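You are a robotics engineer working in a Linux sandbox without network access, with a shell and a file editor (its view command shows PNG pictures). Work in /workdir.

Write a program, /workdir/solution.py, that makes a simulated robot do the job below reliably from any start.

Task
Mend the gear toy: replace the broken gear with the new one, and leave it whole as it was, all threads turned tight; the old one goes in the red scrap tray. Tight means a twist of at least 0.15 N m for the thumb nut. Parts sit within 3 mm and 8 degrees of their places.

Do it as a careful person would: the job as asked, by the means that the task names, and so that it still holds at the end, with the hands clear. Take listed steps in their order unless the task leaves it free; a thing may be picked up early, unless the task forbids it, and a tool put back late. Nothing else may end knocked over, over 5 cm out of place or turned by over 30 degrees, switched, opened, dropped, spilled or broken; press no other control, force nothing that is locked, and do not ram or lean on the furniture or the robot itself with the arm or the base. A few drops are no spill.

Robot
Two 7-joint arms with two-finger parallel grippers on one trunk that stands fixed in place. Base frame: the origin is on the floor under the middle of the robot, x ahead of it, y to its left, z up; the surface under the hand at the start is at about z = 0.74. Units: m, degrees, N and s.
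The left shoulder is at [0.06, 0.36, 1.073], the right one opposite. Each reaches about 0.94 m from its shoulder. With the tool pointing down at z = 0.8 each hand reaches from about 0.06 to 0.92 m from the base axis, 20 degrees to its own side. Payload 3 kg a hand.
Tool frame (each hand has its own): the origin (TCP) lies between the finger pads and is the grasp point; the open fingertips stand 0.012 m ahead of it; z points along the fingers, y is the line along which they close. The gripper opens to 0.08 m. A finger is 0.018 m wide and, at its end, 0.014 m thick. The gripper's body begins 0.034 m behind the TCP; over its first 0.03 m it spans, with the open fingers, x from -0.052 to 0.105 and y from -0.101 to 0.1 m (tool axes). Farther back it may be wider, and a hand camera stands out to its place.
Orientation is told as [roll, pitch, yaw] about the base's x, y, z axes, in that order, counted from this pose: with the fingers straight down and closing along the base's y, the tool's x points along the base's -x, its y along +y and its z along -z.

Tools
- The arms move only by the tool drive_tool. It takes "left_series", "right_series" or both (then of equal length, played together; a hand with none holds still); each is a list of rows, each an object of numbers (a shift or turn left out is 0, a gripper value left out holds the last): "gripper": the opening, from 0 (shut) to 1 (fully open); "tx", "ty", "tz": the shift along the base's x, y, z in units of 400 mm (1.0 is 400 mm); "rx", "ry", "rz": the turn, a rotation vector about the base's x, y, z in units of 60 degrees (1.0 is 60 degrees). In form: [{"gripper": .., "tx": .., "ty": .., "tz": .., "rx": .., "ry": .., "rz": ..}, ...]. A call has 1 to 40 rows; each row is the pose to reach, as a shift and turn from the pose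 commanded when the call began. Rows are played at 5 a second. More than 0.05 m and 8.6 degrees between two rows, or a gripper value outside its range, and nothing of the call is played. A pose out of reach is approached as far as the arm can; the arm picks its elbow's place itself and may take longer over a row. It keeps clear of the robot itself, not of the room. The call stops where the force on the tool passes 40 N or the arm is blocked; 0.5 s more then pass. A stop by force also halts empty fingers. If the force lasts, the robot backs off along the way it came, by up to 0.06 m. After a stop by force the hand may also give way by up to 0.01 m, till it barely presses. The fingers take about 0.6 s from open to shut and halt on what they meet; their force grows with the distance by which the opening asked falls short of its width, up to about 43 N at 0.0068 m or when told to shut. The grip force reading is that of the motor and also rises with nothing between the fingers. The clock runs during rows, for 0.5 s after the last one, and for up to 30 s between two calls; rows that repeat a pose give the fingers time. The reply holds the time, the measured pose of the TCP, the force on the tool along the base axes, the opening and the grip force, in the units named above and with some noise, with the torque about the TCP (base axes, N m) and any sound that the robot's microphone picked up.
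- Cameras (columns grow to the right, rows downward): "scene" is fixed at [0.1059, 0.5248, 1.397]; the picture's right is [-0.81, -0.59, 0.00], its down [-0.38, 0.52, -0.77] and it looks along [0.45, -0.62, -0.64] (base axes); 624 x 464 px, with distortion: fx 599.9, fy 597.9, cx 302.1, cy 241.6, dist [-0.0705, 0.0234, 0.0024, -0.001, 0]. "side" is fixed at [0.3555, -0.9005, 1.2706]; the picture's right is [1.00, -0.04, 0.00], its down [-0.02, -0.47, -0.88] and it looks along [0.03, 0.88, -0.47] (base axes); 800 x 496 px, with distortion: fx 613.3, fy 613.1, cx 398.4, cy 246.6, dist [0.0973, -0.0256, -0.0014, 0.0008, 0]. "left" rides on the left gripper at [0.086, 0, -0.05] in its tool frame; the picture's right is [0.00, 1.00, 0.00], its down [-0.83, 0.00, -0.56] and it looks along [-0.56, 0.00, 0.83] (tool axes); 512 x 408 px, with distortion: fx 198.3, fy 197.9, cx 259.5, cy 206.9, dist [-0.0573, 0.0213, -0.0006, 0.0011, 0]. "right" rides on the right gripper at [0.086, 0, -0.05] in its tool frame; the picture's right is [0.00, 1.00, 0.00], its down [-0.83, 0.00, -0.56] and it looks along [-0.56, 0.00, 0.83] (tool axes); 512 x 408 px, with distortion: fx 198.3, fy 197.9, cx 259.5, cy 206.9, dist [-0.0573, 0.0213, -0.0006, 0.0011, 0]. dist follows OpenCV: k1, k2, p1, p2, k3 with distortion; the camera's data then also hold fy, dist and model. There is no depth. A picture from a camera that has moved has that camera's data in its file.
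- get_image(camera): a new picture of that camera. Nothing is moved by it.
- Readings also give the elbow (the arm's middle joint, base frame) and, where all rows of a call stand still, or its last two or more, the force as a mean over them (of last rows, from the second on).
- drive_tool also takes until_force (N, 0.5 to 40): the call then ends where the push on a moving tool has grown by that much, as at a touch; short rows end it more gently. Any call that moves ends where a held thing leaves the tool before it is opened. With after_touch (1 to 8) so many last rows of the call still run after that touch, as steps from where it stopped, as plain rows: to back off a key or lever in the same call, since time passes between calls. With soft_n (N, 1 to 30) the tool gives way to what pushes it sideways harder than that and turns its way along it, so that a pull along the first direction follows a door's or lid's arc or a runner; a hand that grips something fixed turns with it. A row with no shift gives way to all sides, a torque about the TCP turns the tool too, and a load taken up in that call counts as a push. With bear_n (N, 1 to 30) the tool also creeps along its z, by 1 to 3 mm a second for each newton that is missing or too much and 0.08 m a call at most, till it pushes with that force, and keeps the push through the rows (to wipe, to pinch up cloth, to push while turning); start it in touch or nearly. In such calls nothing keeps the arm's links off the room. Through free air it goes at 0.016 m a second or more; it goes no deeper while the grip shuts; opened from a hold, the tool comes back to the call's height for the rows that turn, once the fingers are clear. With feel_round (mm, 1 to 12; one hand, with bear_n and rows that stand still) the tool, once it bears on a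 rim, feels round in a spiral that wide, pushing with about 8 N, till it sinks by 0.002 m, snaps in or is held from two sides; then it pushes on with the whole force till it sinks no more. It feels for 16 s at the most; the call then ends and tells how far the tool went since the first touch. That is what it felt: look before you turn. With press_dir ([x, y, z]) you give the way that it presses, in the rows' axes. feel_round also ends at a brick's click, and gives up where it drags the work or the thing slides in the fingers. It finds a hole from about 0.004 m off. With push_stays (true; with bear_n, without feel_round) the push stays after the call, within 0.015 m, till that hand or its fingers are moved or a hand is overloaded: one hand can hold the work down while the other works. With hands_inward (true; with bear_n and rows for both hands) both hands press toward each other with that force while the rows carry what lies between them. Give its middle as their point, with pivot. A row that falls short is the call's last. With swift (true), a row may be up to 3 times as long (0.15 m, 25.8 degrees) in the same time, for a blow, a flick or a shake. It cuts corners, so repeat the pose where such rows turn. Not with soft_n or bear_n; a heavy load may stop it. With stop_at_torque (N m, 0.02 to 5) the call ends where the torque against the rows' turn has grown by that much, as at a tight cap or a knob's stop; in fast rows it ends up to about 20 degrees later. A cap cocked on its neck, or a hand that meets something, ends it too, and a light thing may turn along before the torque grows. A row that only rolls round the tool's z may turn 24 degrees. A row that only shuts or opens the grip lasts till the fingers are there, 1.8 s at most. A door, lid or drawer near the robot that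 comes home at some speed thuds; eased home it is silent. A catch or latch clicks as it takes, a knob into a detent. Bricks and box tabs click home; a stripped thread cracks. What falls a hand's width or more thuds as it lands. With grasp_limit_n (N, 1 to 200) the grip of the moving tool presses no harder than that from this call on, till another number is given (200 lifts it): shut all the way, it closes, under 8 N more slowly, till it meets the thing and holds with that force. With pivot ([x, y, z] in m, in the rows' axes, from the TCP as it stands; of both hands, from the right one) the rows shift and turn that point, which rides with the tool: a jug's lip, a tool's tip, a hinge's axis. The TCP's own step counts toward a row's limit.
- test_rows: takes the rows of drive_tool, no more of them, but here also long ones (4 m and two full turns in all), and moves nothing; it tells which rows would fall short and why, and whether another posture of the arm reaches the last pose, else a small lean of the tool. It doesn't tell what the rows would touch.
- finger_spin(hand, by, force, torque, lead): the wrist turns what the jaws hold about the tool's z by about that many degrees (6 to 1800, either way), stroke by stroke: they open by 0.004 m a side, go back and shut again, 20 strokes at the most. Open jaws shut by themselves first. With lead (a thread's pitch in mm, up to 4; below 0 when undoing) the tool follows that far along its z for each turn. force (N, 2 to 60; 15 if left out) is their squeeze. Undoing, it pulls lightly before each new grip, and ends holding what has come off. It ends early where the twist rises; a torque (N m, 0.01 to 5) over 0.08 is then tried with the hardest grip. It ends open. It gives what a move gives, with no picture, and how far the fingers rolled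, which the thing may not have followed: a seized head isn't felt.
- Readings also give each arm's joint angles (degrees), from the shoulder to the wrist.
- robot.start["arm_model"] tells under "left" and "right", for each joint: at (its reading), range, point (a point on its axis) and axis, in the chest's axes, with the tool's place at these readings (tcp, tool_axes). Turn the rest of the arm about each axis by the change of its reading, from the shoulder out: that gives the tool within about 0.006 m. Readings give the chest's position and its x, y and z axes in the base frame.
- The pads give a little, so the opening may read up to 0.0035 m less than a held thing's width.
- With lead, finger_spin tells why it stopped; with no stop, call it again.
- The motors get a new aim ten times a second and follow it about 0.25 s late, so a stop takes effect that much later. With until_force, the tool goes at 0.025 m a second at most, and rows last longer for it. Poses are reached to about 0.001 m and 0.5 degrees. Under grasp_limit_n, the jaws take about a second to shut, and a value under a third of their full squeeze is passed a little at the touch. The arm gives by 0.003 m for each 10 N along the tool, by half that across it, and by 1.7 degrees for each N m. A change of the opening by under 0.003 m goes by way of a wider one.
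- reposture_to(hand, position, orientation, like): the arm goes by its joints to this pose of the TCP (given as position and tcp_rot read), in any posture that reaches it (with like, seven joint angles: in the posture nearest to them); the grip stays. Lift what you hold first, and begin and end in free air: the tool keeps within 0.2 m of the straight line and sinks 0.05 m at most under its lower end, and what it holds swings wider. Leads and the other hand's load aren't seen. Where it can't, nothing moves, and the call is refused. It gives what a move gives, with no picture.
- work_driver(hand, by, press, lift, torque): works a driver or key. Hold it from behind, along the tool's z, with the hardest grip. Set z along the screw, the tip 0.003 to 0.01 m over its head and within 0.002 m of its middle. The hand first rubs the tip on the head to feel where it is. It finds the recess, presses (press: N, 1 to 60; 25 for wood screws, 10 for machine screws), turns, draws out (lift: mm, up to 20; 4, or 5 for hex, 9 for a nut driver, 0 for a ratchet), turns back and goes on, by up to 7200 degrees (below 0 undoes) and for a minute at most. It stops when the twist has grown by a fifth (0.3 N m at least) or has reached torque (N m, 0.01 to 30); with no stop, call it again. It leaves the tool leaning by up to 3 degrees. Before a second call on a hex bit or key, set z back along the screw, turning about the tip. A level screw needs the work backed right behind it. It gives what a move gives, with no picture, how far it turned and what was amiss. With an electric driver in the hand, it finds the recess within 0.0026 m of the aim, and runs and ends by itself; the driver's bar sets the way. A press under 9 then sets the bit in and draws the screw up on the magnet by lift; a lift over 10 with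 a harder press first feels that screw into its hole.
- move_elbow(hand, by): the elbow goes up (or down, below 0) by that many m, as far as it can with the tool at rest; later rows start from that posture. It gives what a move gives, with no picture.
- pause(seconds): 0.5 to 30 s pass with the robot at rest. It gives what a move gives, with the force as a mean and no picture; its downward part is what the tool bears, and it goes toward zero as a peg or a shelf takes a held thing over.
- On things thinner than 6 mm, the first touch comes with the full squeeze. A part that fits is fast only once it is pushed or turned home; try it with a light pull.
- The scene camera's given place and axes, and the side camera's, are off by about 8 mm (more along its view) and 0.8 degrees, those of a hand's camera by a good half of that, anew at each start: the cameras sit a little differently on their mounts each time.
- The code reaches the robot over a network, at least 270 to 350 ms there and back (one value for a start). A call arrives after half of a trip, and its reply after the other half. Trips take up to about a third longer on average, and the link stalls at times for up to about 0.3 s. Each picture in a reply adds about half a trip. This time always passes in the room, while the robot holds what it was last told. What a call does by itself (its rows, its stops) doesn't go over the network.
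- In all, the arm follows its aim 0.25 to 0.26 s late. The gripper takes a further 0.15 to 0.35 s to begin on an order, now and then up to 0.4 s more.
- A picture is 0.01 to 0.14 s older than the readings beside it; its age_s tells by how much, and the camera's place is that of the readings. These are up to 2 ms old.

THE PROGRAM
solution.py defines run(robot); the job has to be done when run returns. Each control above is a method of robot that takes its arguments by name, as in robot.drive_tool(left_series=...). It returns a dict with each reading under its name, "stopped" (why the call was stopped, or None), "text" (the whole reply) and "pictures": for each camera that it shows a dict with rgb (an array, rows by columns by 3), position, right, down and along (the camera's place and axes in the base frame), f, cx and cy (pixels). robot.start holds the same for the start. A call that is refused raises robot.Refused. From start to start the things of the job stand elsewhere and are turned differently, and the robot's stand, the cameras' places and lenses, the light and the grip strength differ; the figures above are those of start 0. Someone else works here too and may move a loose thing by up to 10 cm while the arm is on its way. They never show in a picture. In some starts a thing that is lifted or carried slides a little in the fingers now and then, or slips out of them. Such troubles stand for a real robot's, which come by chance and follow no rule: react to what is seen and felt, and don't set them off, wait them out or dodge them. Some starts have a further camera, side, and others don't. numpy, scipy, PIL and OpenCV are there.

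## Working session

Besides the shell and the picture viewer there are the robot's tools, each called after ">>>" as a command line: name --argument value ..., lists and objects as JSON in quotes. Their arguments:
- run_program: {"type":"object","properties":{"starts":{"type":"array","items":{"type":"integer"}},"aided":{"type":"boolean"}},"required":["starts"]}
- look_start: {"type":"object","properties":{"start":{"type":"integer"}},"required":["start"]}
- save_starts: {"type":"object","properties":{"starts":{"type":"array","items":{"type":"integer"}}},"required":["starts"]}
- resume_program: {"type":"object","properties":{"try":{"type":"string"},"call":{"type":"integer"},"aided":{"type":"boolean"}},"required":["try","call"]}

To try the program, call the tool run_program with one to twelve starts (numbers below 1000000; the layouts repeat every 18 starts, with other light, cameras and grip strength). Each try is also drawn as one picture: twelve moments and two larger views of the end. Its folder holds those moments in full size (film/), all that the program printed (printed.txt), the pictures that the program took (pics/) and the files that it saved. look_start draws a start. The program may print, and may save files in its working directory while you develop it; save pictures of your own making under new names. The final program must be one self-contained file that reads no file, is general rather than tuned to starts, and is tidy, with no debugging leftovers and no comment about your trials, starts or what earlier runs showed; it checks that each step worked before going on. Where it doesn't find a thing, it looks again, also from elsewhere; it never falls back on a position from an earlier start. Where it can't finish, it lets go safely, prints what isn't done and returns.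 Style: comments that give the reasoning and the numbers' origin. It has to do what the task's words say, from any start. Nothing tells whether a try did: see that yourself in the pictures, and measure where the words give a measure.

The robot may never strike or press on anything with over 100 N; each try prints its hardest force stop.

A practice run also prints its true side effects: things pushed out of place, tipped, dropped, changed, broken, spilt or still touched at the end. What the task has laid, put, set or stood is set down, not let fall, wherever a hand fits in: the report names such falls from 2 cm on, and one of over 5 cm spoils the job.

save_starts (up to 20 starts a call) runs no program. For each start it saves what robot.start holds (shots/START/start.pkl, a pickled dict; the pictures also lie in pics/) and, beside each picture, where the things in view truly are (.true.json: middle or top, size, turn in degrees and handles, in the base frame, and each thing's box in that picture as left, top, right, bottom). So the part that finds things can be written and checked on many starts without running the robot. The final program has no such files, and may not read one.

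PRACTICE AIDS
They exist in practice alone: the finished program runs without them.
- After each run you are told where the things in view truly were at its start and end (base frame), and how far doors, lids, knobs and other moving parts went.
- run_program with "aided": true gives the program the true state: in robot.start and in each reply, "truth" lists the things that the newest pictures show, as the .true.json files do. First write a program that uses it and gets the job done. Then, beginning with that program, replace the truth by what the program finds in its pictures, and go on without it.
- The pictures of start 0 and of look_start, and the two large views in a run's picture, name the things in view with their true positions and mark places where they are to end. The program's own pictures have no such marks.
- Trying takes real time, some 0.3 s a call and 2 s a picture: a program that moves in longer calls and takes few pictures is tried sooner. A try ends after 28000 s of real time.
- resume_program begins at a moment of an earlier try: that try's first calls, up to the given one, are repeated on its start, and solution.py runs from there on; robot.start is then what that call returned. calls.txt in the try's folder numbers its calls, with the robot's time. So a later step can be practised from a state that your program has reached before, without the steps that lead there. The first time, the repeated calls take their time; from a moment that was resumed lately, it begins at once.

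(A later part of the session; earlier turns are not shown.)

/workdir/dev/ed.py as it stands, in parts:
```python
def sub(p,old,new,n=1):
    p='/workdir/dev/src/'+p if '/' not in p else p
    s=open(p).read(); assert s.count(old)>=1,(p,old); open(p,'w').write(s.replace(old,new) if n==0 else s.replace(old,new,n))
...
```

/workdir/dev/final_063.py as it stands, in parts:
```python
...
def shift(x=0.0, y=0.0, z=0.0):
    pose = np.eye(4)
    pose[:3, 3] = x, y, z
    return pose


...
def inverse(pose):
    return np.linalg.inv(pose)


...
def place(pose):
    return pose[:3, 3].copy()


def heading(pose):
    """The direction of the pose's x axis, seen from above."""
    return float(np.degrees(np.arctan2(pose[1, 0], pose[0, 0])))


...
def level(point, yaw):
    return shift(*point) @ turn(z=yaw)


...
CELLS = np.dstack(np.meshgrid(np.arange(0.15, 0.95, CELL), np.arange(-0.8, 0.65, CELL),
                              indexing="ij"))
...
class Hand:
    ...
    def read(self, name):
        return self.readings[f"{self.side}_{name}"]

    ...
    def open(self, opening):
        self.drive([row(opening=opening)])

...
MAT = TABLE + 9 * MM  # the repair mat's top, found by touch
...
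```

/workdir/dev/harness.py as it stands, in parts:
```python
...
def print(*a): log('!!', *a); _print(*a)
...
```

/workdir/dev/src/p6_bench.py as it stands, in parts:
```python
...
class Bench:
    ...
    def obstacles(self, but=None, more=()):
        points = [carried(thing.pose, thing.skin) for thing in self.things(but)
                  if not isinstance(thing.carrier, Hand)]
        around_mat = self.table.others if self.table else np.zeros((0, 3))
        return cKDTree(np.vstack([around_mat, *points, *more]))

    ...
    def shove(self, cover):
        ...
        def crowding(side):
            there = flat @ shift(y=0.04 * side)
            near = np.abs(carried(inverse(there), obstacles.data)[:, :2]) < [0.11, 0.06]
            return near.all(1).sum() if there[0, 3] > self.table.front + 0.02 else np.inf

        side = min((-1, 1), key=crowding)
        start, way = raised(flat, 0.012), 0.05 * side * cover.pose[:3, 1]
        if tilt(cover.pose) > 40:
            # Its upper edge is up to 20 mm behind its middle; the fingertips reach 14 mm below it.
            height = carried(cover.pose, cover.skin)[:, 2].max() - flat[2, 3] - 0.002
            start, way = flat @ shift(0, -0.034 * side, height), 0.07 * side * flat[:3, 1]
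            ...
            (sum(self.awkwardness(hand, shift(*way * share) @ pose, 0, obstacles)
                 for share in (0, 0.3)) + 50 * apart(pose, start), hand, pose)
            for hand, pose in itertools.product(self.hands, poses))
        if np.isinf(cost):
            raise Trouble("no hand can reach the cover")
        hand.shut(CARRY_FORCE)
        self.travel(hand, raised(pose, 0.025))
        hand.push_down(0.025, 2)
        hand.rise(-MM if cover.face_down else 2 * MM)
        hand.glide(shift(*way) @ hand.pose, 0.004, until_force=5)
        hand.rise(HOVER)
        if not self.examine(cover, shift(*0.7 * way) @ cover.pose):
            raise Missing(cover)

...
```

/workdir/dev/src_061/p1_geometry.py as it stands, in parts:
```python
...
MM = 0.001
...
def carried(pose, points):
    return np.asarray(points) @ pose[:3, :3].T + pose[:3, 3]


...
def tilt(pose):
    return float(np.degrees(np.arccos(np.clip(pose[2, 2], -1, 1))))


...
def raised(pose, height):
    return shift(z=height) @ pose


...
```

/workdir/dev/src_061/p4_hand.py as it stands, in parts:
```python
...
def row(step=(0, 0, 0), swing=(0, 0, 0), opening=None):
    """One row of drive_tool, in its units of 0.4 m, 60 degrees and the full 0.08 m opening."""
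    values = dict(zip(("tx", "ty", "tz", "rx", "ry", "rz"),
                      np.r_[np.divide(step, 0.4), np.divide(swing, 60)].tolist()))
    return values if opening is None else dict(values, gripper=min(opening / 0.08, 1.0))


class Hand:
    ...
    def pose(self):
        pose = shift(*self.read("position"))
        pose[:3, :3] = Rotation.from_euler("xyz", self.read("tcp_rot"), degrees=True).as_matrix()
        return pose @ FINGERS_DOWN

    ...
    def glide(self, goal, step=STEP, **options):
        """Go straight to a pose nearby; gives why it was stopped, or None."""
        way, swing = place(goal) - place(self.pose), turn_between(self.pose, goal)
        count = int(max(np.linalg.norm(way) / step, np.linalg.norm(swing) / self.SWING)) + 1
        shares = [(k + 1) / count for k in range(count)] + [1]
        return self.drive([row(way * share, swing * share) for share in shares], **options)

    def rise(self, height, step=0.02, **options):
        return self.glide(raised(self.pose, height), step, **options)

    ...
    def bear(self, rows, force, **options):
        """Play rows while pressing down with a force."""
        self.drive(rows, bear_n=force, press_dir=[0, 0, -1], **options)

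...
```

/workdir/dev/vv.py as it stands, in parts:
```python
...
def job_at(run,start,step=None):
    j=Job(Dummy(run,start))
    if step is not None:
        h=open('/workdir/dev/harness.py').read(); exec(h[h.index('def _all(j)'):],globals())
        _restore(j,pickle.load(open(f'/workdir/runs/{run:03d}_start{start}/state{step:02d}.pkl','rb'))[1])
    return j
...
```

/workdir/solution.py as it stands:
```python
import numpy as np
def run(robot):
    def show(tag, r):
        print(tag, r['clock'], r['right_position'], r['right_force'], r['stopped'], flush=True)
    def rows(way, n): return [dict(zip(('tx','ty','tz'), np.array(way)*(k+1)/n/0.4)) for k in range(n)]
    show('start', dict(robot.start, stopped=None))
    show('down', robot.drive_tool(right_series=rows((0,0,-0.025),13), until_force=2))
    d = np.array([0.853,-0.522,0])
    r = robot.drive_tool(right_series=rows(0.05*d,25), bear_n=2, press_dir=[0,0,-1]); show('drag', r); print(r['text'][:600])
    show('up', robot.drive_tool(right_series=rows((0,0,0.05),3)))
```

```bash
cd /workdir; cp dev/final_063.py solution.py; cat > /tmp/q.py <<'EOF'
exec(open('/workdir/dev/vv.py').read())
for s,c in ((19,(0.499,-0.1006,-121.5)),(32,(0.448,-0.1556,-79.2))):
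    j=job_at(62,s,4)
    print(s,'front',j.table.front,'toy',place(j.toy.pose).round(3),heading(j.toy.pose).round(1))
    flat=level((c[0],c[1],MAT),c[2]); print('  cover in toy',place(inverse(j.toy.pose)@flat).round(3),[place(flat@shift(y=.04*k)).round(3) for k in (-1,1)])
    m=CELLS[j.table.mat>0]; print('  mat x',m[:,0].min(),m[:,0].max(),'y',m[:,1].min(),m[:,1].max())
EOF
python3 /tmp/q.py; grep -n "front" dev/src/*.py | cut -c1-150; ls runs/062_start19/film | tail -5
```

```text
dev/src/p5_room.py:165:        self.front = CELLS[self.mat > 0, 0].min()  # what falls near it may roll off the table
dev/src/p6_bench.py:7:HOVER = 0.045  # from this far behind its grip, a thing shows whole in front of the fingers
dev/src/p6_bench.py:452:                     + (np.maximum(self.table.front + 0.1 - spots[:, 0], 0) / 0.05) ** 2)
dev/src/p6_bench.py:527:            return near.all(1).sum() if there[0, 3] > self.table.front + 0.02 else np.inf
07_471s.png
08_656s.png
09_773s.png
10_903s.png
11_1012s.pngTraceback (most recent call last):
  File "/tmp/q.py", line 4, in <module>
    print(s,'front',j.table.front,'toy',place(j.toy.pose).round(3),heading(j.toy.pose).round(1))
                                                                   ^^^^^^^^^^^^^^^^^^^^^^^^^
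AttributeError: 'float' object has no attribute 'round'
```

View /workdir/runs/063_start19/film.png

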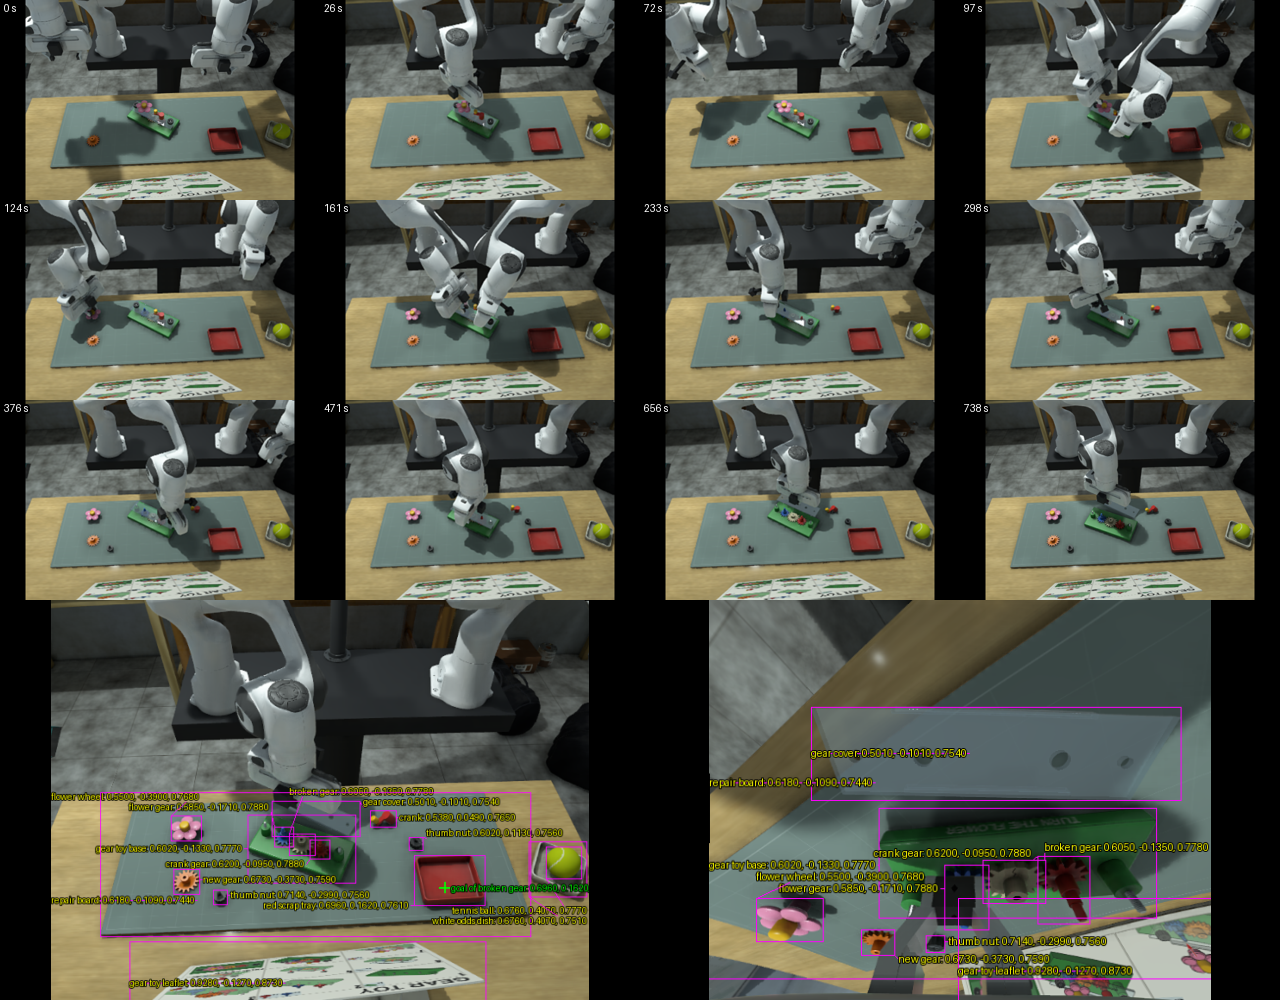

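```bash
cd /workdir; sed -i 's/heading(j.toy.pose).round(1)/round(heading(j.toy.pose),1)/' /tmp/q.py; python3 /tmp/q.py
cat > solution.py <<'EOF'
import numpy as np
def run(robot):
    def show(tag, r):
        print(tag, r['clock'], r['right_position'], r['right_force'], (r['stopped'] or '')[:90], flush=True)
    def rows(way, n): return [dict(zip(('tx','ty','tz'), np.array(way)*(k+1)/n/0.4)) for k in range(n)]
    show('down', robot.drive_tool(right_series=rows((0,0,-0.025),13), until_force=2))
    d = -np.array([0.853,-0.522,0])
    show('press', robot.drive_tool(right_series=rows((0,0,-0.001),1)*2))
    r = robot.drive_tool(right_series=rows(0.03*d,8), until_force=5); show('drag', r)
    show('up', robot.drive_tool(right_series=rows((0,0,0.05),3)))
EOF
```

```text
19 front 0.45750000000000024 toy [ 0.579 -0.122  0.749] -123.0
  cover in toy [ 0.025 -0.079  0.   ] [array([ 0.465, -0.08 ,  0.749]), array([ 0.533, -0.121,  0.749])]
  mat x 0.45750000000000024 0.7725000000000005 y -0.522500000000006 0.3049999999999764
32 front 0.25250000000000006 toy [ 0.387 -0.183  0.749] -80.9
  cover in toy [-0.017  0.065  0.   ] [array([ 0.409, -0.163,  0.749]), array([ 0.487, -0.148,  0.749])]
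  mat x 0.25250000000000006 0.5825000000000004 y -0.615000000000004 0.2199999999999782
```

>>> resume_program --try "062_start19" --call 319

```text
start 19: the program ran to its end; ended at 735 s after 4 calls; force stops 0; side effects: none; picture: runs/064_start19/film.png
truly, at the start (base frame, m): gear toy base middle [0.578, -0.124, 0.777], turned -123.0 degrees; crank gear middle [0.601, -0.088, 0.788], turned -108.0 degrees; flower gear middle [0.556, -0.159, 0.788], turned -108.0 degrees; new gear middle [0.673, -0.373, 0.759], turned -139.0 degrees; gear cover middle [0.578, -0.124, 0.795], turned -123.0 degrees; thumb nut middle [0.624, -0.053, 0.801], turned -123.0 degrees; thumb nut middle [0.533, -0.194, 0.801], turned -123.0 degrees; crank middle [0.598, -0.099, 0.819], turned -108.0 degrees; flower wheel middle [0.555, -0.161, 0.816], turned -108.0 degrees; broken gear middle [0.581, -0.125, 0.778], turned -123.0 degrees; scrap top [0.695, 0.162, 0.753], turned -89.0 degrees; red scrap tray middle [0.695, 0.162, 0.761], turned -89.0 degrees; repair board middle [0.618, -0.109, 0.744], turned -89.0 degrees; tennis ball middle [0.676, 0.407, 0.777], turned 58.0 degrees; white odds dish middle [0.676, 0.407, 0.751], turned -121.0 degrees
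truly, at the end (base frame, m): gear toy base middle [0.578, -0.123, 0.777], turned -122.0 degrees; crank gear middle [0.6, -0.087, 0.788], turned -108.0 degrees; flower gear middle [0.555, -0.158, 0.788], turned -107.0 degrees; new gear middle [0.673, -0.373, 0.759], turned -139.0 degrees; gear cover middle [0.494, -0.097, 0.754], turned -122.0 degrees; thumb nut middle [0.602, 0.113, 0.756], turned -10.0 degrees; thumb nut middle [0.713, -0.299, 0.756], turned -12.0 degrees; crank middle [0.538, 0.049, 0.765], turned -68.0 degrees; flower wheel middle [0.55, -0.39, 0.768], turned -108.0 degrees; broken gear middle [0.581, -0.124, 0.778], turned -122.0 degrees; scrap top [0.696, 0.162, 0.753], turned -89.0 degrees; repair board middle [0.618, -0.109, 0.744], turned -89.0 degrees; tennis ball middle [0.676, 0.407, 0.777], turned 58.0 degrees; red scrap tray middle [0.696, 0.162, 0.761], turned -89.0 degrees; white odds dish middle [0.676, 0.407, 0.751], turned -121.0 degrees; folded red t-shirt middle [0.778, 0.694, 0.77], turned -89.0 degrees
down 730.4 [0.4886, -0.1183, 0.7723] [0.4, 0.4, -0.1] stopped in row 9 (right hand): the force on the tool changed by as much as was asked; the 
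press 731.6 [0.4889, -0.1177, 0.7722] [0.3, -1.7, 2.4] 
drag 733.8 [0.4727, -0.1085, 0.7722] [-1.3, -1.1, 3.9] stopped in row 7 (right hand): the force on the tool changed by as much as was asked; the 
up 735.2 [0.4737, -0.1081, 0.8204] [0.3, 0.1, 1.0]
```

```bash
cd /workdir; cat > solution.py <<'EOF'
import numpy as np
def run(robot):
    def show(tag, r):
        print(tag, r['clock'], r['right_position'], r['right_force'], (r['stopped'] or '')[:90], flush=True)
    def rows(way, n): return [dict(zip(('tx','ty','tz'), np.array(way)*(k+1)/n/0.4)) for k in range(n)]
    show('down', robot.drive_tool(right_series=rows((0,0,-0.025),13), until_force=2))
    d = -np.array([0.853,-0.522,0])
    r = robot.drive_tool(right_series=rows(0.03*d,15), bear_n=4, press_dir=[0,0,-1], until_force=15); show('drag', r)
    show('up', robot.drive_tool(right_series=rows((0,0,0.05),3)))
EOF
```

```text
(no output)
```

>>> resume_program --try "062_start19" --call 319

```text
start 19: the program ran to its end; ended at 736 s after 3 calls; force stops 0; side effects: none; picture: runs/065_start19/film.png
truly, at the start (base frame, m): gear toy base middle [0.578, -0.124, 0.777], turned -123.0 degrees; crank gear middle [0.601, -0.088, 0.788], turned -108.0 degrees; flower gear middle [0.556, -0.159, 0.788], turned -108.0 degrees; new gear middle [0.673, -0.373, 0.759], turned -139.0 degrees; gear cover middle [0.578, -0.124, 0.795], turned -123.0 degrees; thumb nut middle [0.624, -0.053, 0.801], turned -123.0 degrees; thumb nut middle [0.533, -0.194, 0.801], turned -123.0 degrees; crank middle [0.598, -0.099, 0.819], turned -108.0 degrees; flower wheel middle [0.555, -0.161, 0.816], turned -108.0 degrees; broken gear middle [0.581, -0.125, 0.778], turned -123.0 degrees; scrap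 top [0.695, 0.162, 0.753], turned -89.0 degrees; red scrap tray middle [0.695, 0.162, 0.761], turned -89.0 degrees; repair board middle [0.618, -0.109, 0.744], turned -89.0 degrees; tennis ball middle [0.676, 0.407, 0.777], turned 58.0 degrees; white odds dish middle [0.676, 0.407, 0.751], turned -121.0 degrees
truly, at the end (base frame, m): gear toy base middle [0.578, -0.123, 0.777], turned -122.0 degrees; crank gear middle [0.6, -0.087, 0.788], turned -108.0 degrees; flower gear middle [0.555, -0.158, 0.788], turned -107.0 degrees; new gear middle [0.673, -0.373, 0.759], turned -139.0 degrees; gear cover middle [0.484, -0.09, 0.754], turned -122.0 degrees; thumb nut middle [0.602, 0.113, 0.756], turned -10.0 degrees; thumb nut middle [0.713, -0.299, 0.756], turned -12.0 degrees; crank middle [0.538, 0.049, 0.765], turned -68.0 degrees; flower wheel middle [0.55, -0.39, 0.768], turned -108.0 degrees; broken gear middle [0.581, -0.124, 0.778], turned -122.0 degrees; scrap top [0.696, 0.162, 0.753], turned -89.0 degrees; repair board middle [0.618, -0.109, 0.744], turned -89.0 degrees; tennis ball middle [0.676, 0.407, 0.777], turned 58.0 degrees; red scrap tray middle [0.696, 0.162, 0.761], turned -89.0 degrees; white odds dish middle [0.676, 0.407, 0.751], turned -121.0 degrees; folded red t-shirt middle [0.778, 0.694, 0.77], turned -89.0 degrees
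down 730.4 [0.4886, -0.1183, 0.7723] [0.4, 0.4, -0.1] stopped in row 9 (right hand): the force on the tool changed by as much as was asked; the 
drag 734.2 [0.4631, -0.1024, 0.7722] [2.7, 0.7, 3.5] 
up 735.6 [0.4622, -0.1029, 0.8206] [-0.4, 0.5, 0.1]
```

```bash
cd /workdir; sed -i 's/d = -np.array(\[0.853,-0.522,0\])/d = np.array([0.982,0.187,0])/; s/rows(0.03\*d,15)/rows(0.05*d,25)/' solution.py; grep -n "d = \|drag" solution.py | cut -c1-100; grep -E '^(38[89]|390) ' runs/062_start32/calls.txt
```

```text
7:    d = np.array([0.982,0.187,0])
8:    r = robot.drive_tool(right_series=rows(0.05*d,25), bear_n=4, press_dir=[0,0,-1], until_force=1
388 836.5 s drive_tool
389 839.4 s drive_tool
390 841.5 s drive_tool
```

>>> resume_program --try "062_start32" --call 389

```text
start 32: the program ran to its end; ended at 844 s after 3 calls; force stops 0; side effects: none; picture: runs/066_start32/film.png
truly, at the start (base frame, m): gear toy base middle [0.387, -0.182, 0.777], turned -81.0 degrees; crank gear middle [0.381, -0.14, 0.788], turned -66.0 degrees; flower gear middle [0.394, -0.223, 0.788], turned -66.0 degrees; new gear middle [0.558, -0.459, 0.759], turned 11.0 degrees; gear cover middle [0.387, -0.182, 0.795], turned -81.0 degrees; thumb nut middle [0.374, -0.098, 0.801], turned -81.0 degrees; thumb nut middle [0.4, -0.265, 0.801], turned -81.0 degrees; crank middle [0.385, -0.15, 0.819], turned -66.0 degrees; flower wheel middle [0.394, -0.225, 0.816], turned -66.0 degrees; broken gear middle [0.39, -0.181, 0.778], turned -81.0 degrees; scrap top [0.507, 0.068, 0.753], turned -92.0 degrees; gear toy leaflet middle [0.778, -0.13, 0.873], turned -100.0 degrees; red scrap tray middle [0.507, 0.068, 0.761], turned -92.0 degrees; repair board middle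 [0.419, -0.2, 0.744], turned -92.0 degrees; tennis ball middle [0.552, 0.325, 0.777], turned 84.0 degrees; white odds dish middle [0.552, 0.325, 0.751], turned -95.0 degrees
truly, at the end (base frame, m): gear toy base middle [0.387, -0.182, 0.777], turned -80.0 degrees; crank gear middle [0.381, -0.141, 0.788], turned -66.0 degrees; flower gear middle [0.394, -0.223, 0.788], turned -65.0 degrees; new gear middle [0.558, -0.459, 0.759], turned 11.0 degrees; gear cover middle [0.45, -0.155, 0.764], turned -79.0 degrees; thumb nut middle [0.388, 0.088, 0.756], turned 71.0 degrees; thumb nut middle [0.525, -0.311, 0.756], turned 33.0 degrees; crank middle [0.353, 0.016, 0.771], turned -80.0 degrees; flower wheel middle [0.461, -0.441, 0.768], turned -66.0 degrees; broken gear middle [0.39, -0.182, 0.778], turned -79.0 degrees; scrap top [0.507, 0.068, 0.753], turned -92.0 degrees; repair board middle [0.419, -0.2, 0.744], turned -92.0 degrees; tennis ball middle [0.552, 0.325, 0.777], turned 84.0 degrees; red scrap tray middle [0.507, 0.068, 0.761], turned -92.0 degrees; white odds dish middle [0.552, 0.325, 0.751], turned -95.0 degrees; gear toy leaflet middle [0.778, -0.13, 0.873], turned -100.0 degrees
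down 841.4 [0.4482, -0.1561, 0.7862] [0.7, -0.3, 0.4] stopped in row 7 (right hand): the force on the tool changed by as much as was asked; the 
drag 842.7 [0.4515, -0.1554, 0.7848] [-0.1, -0.3, -0.2] stopped in row 3 (right hand): the force on the tool changed by as much as was asked; the 
up 844.1 [0.4514, -0.1572, 0.8341] [0.6, -0.1, -0.1]
```

```bash
cd /workdir; sed -i 's/, until_force=15)/)/' solution.py; sed -n 8p solution.py
```

```text
    r = robot.drive_tool(right_series=rows(0.05*d,25), bear_n=4, press_dir=[0,0,-1]); show('drag', r)
```

>>> resume_program --try "062_start32" --call 389

```text
start 32: the program ran to its end; ended at 849 s after 3 calls; force stops 0; side effects: none; picture: runs/067_start32/film.png
truly, at the start (base frame, m): gear toy base middle [0.387, -0.182, 0.777], turned -81.0 degrees; crank gear middle [0.381, -0.14, 0.788], turned -66.0 degrees; flower gear middle [0.394, -0.223, 0.788], turned -66.0 degrees; new gear middle [0.558, -0.459, 0.759], turned 11.0 degrees; gear cover middle [0.387, -0.182, 0.795], turned -81.0 degrees; thumb nut middle [0.374, -0.098, 0.801], turned -81.0 degrees; thumb nut middle [0.4, -0.265, 0.801], turned -81.0 degrees; crank middle [0.385, -0.15, 0.819], turned -66.0 degrees; flower wheel middle [0.394, -0.225, 0.816], turned -66.0 degrees; broken gear middle [0.39, -0.181, 0.778], turned -81.0 degrees; scrap top [0.507, 0.068, 0.753], turned -92.0 degrees; gear toy leaflet middle [0.778, -0.13, 0.873], turned -100.0 degrees; red scrap tray middle [0.507, 0.068, 0.761], turned -92.0 degrees; repair board middle [0.419, -0.2, 0.744], turned -92.0 degrees; tennis ball middle [0.552, 0.325, 0.777], turned 84.0 degrees; white odds dish middle [0.552, 0.325, 0.751], turned -95.0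 degrees
truly, at the end (base frame, m): gear toy base middle [0.387, -0.182, 0.777], turned -80.0 degrees; crank gear middle [0.381, -0.141, 0.788], turned -66.0 degrees; flower gear middle [0.394, -0.223, 0.788], turned -65.0 degrees; new gear middle [0.558, -0.459, 0.759], turned 11.0 degrees; gear cover middle [0.45, -0.155, 0.764], turned -79.0 degrees; thumb nut middle [0.388, 0.088, 0.756], turned 71.0 degrees; thumb nut middle [0.525, -0.311, 0.756], turned 33.0 degrees; crank middle [0.353, 0.016, 0.771], turned -80.0 degrees; flower wheel middle [0.461, -0.441, 0.768], turned -66.0 degrees; broken gear middle [0.39, -0.182, 0.778], turned -79.0 degrees; scrap top [0.507, 0.068, 0.753], turned -92.0 degrees; repair board middle [0.419, -0.2, 0.744], turned -92.0 degrees; red scrap tray middle [0.507, 0.068, 0.761], turned -92.0 degrees; tennis ball middle [0.552, 0.325, 0.777], turned 84.0 degrees; white odds dish middle [0.552, 0.325, 0.751], turned -95.0 degrees; gear toy leaflet middle [0.778, -0.13, 0.873], turned -100.0 degrees
down 841.4 [0.4482, -0.1561, 0.7862] [0.7, -0.3, 0.4] stopped in row 7 (right hand): the force on the tool changed by as much as was asked; the 
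drag 847.1 [0.4971, -0.1462, 0.766] [0.1, -0.3, -0.5] 
up 848.6 [0.4967, -0.1477, 0.8144] [-0.3, -0.4, -0.1]
```

```bash
cd /workdir; cat > /tmp/e.py <<'EOF'
exec(open('/workdir/dev/ed.py').read())
sub(B,'''            there = flat @ shift(y=0.04 * side)
            near = np.abs(carried(inverse(there), obstacles.data)[:, :2]) < [0.11, 0.06]
            return near.all(1).sum() if there[0, 3] > self.table.front + 0.02 else np.inf

        side = min((-1, 1), key=crowding)
        start, way = raised(flat, 0.012), 0.05 * side * cover.pose[:3, 1]
''','''            there = flat @ shift(y=0.04 * side)
            near = np.abs(carried(inverse(there), obstacles.data)[:, :2]) < [0.11, 0.06]
            return near.all(1).sum()

        side = min((-1, 1), key=crowding)
        start, way = raised(flat, 0.012), 0.05 * side * cover.pose[:3, 1]
        # Its middle has to stay on the mat, 10 mm or more behind the front edge.
        way *= np.clip((flat[0, 3] - self.table.front - 0.01) / max(-way[0], MM), 0, 1)
''')
sub(B,'''        hand.rise(-MM if cover.face_down else 2 * MM)
        hand.glide(shift(*way) @ hand.pose, 0.004, until_force=5)
''','''        if cover.face_down and tilt(cover.pose) <= 40:
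            hand.bear([row(way * share) for share in np.linspace(0.04, 1, 25)], 4)
        else:
            hand.rise(2 * MM)
            hand.glide(shift(*way) @ hand.pose, 0.004, until_force=5)
''')
EOF
python3 /tmp/e.py; sed -n 516,556p dev/src/p6_bench.py; python3 dev/build.py final; python3 -m pyflakes solution.py 2>&1 | head -5; awk 'length>100' solution.py | wc -l; python3 -c "import solution"; grep -n -i -E "debug|truth|trial|start [0-9]|run [0-9]|open\(.*['\"]" solution.py | head; sed -n 1,40p solution.py
```

```text
    def shove(self, cover):
        """Move the fallen cover sideways with shut fingers, to the side that has more room.

        If it leans steeply they topple it from behind; else they draw it by a rib or by friction.
        """
        obstacles = self.obstacles(but=cover)
        flat = level(place(cover.pose), heading(cover.pose))

        def crowding(side):
            there = flat @ shift(y=0.04 * side)
            near = np.abs(carried(inverse(there), obstacles.data)[:, :2]) < [0.11, 0.06]
            return near.all(1).sum()

        side = min((-1, 1), key=crowding)
        start, way = raised(flat, 0.012), 0.05 * side * cover.pose[:3, 1]
        # Its middle has to stay on the mat, 10 mm or more behind the front edge.
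        way *= np.clip((flat[0, 3] - self.table.front - 0.01) / max(-way[0], MM), 0, 1)
        if tilt(cover.pose) > 40:
            # Its upper edge is up to 20 mm behind its middle; the fingertips reach 14 mm below it.
            height = carried(cover.pose, cover.skin)[:, 2].max() - flat[2, 3] - 0.002
            start, way = flat @ shift(0, -0.034 * side, height), 0.07 * side * flat[:3, 1]
        poses = [start @ tool_pose((x, 0, 0), yaw)
                 for x in (0, -0.02, 0.02, -0.04, 0.04) for yaw in (-90, 90)]
        cost, hand, pose = cheapest(
            (sum(self.awkwardness(hand, shift(*way * share) @ pose, 0, obstacles)
                 for share in (0, 0.3)) + 50 * apart(pose, start), hand, pose)
            for hand, pose in itertools.product(self.hands, poses))
        if np.isinf(cost):
            raise Trouble("no hand can reach the cover")
        hand.shut(CARRY_FORCE)
        self.travel(hand, raised(pose, 0.025))
        hand.push_down(0.025, 2)
        if cover.face_down and tilt(cover.pose) <= 40:
            hand.bear([row(way * share) for share in np.linspace(0.04, 1, 25)], 4)
        else:
            hand.rise(2 * MM)
            hand.glide(shift(*way) @ hand.pose, 0.004, until_force=5)
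        hand.rise(HOVER)
        if not self.examine(cover, shift(*0.7 * way) @ cover.pose):
            raise Missing(cover)

2183 lines
python3.13: No module named pyflakes
0
495:        def misses(trial):
498:                mount = nudged(NOMINAL_MOUNT, trial[6:]) if calibrate else view.mount
499:                frame = inverse(view.tool @ mount) @ (view.tool if own else nudged(pose, trial))
"""Mend the gear toy: take it apart, swap the broken gear for the new one, and put it together.

All seeing is done with the two hand cameras, which are first set right on the toy itself. Each
thing has a model of its shape, and its pose comes from fitting that model's outline to pictures.
A hand looks at a thing just before it goes there, so things may be moved meanwhile, and it looks
at what it carries, which may slide or fall. Each step is checked by eye, force or sound, and is
tried again from wherever its part has got to.
"""

import functools
import itertools

import cv2
import numpy as np
from scipy.spatial import ConvexHull, cKDTree
from scipy.spatial.transform import Rotation

# ---------------------------------------------------------------------------
# Poses. A pose is a 4 x 4 matrix; lengths are in m and angles in degrees.
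# ---------------------------------------------------------------------------

MM = 0.001
FINGERS_DOWN = np.diag([-1.0, 1.0, -1.0, 1.0])  # the tool at roll, pitch and yaw 0


def shift(x=0.0, y=0.0, z=0.0):
    pose = np.eye(4)
    pose[:3, 3] = x, y, z
    return pose


def turn(x=0.0, y=0.0, z=0.0):
    """The pose turned by this rotation vector."""
    pose = np.eye(4)
    pose[:3, :3] = Rotation.from_rotvec([x, y, z], degrees=True).as_matrix()
    return pose


def inverse(pose):
    return np.linalg.inv(pose)
```

```bash
cd /workdir; cp solution.py dev/final_068.py; cp -r dev/src dev/src_068; tail -30 solution.py
```

```text
        hand.push_down(0.01, 8)
        self.leave(hand, part)
        # Held askew, a part may jam short of its catch; a fresh grip on the shaft is straight.
        if not (holds and (hand.snapped or again)):
            raise Trouble(f"the {part.name} isn't fast")

    def look_over(self):
        """See from above that the toy stands whole, and move the hands clear."""
        hand = self.nearest_hand(place(self.toy.pose))
        point = hand.within_reach(carried(self.toy.pose, (0, 0, 0.15)))
        above = tool_pose(point, hand.yaw_at(point, -Hand.WRIST_MIDDLE))
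        self.come_to(hand, self.toy, inverse(self.toy.pose) @ above, 0.08)
        self.withdraw()


def run(robot):
    job = Job(robot)
    steps = job.steps()
    for index, (_, *step) in enumerate(steps):
        try:
            job.attempt(*step)
        except Exception as trouble:  # whatever it is, the hands mustn't stay on the toy
            undone = "; ".join(name for name, *_ in steps[index:])
            print(f"Giving up: {trouble}. Not done: {undone}.")
            try:
                job.let_go()
            except Exception as further:
                print(f"The hands may not be clear: {further}.")
            return
    print("The toy is mended, and the broken gear is in the scrap tray.")
```

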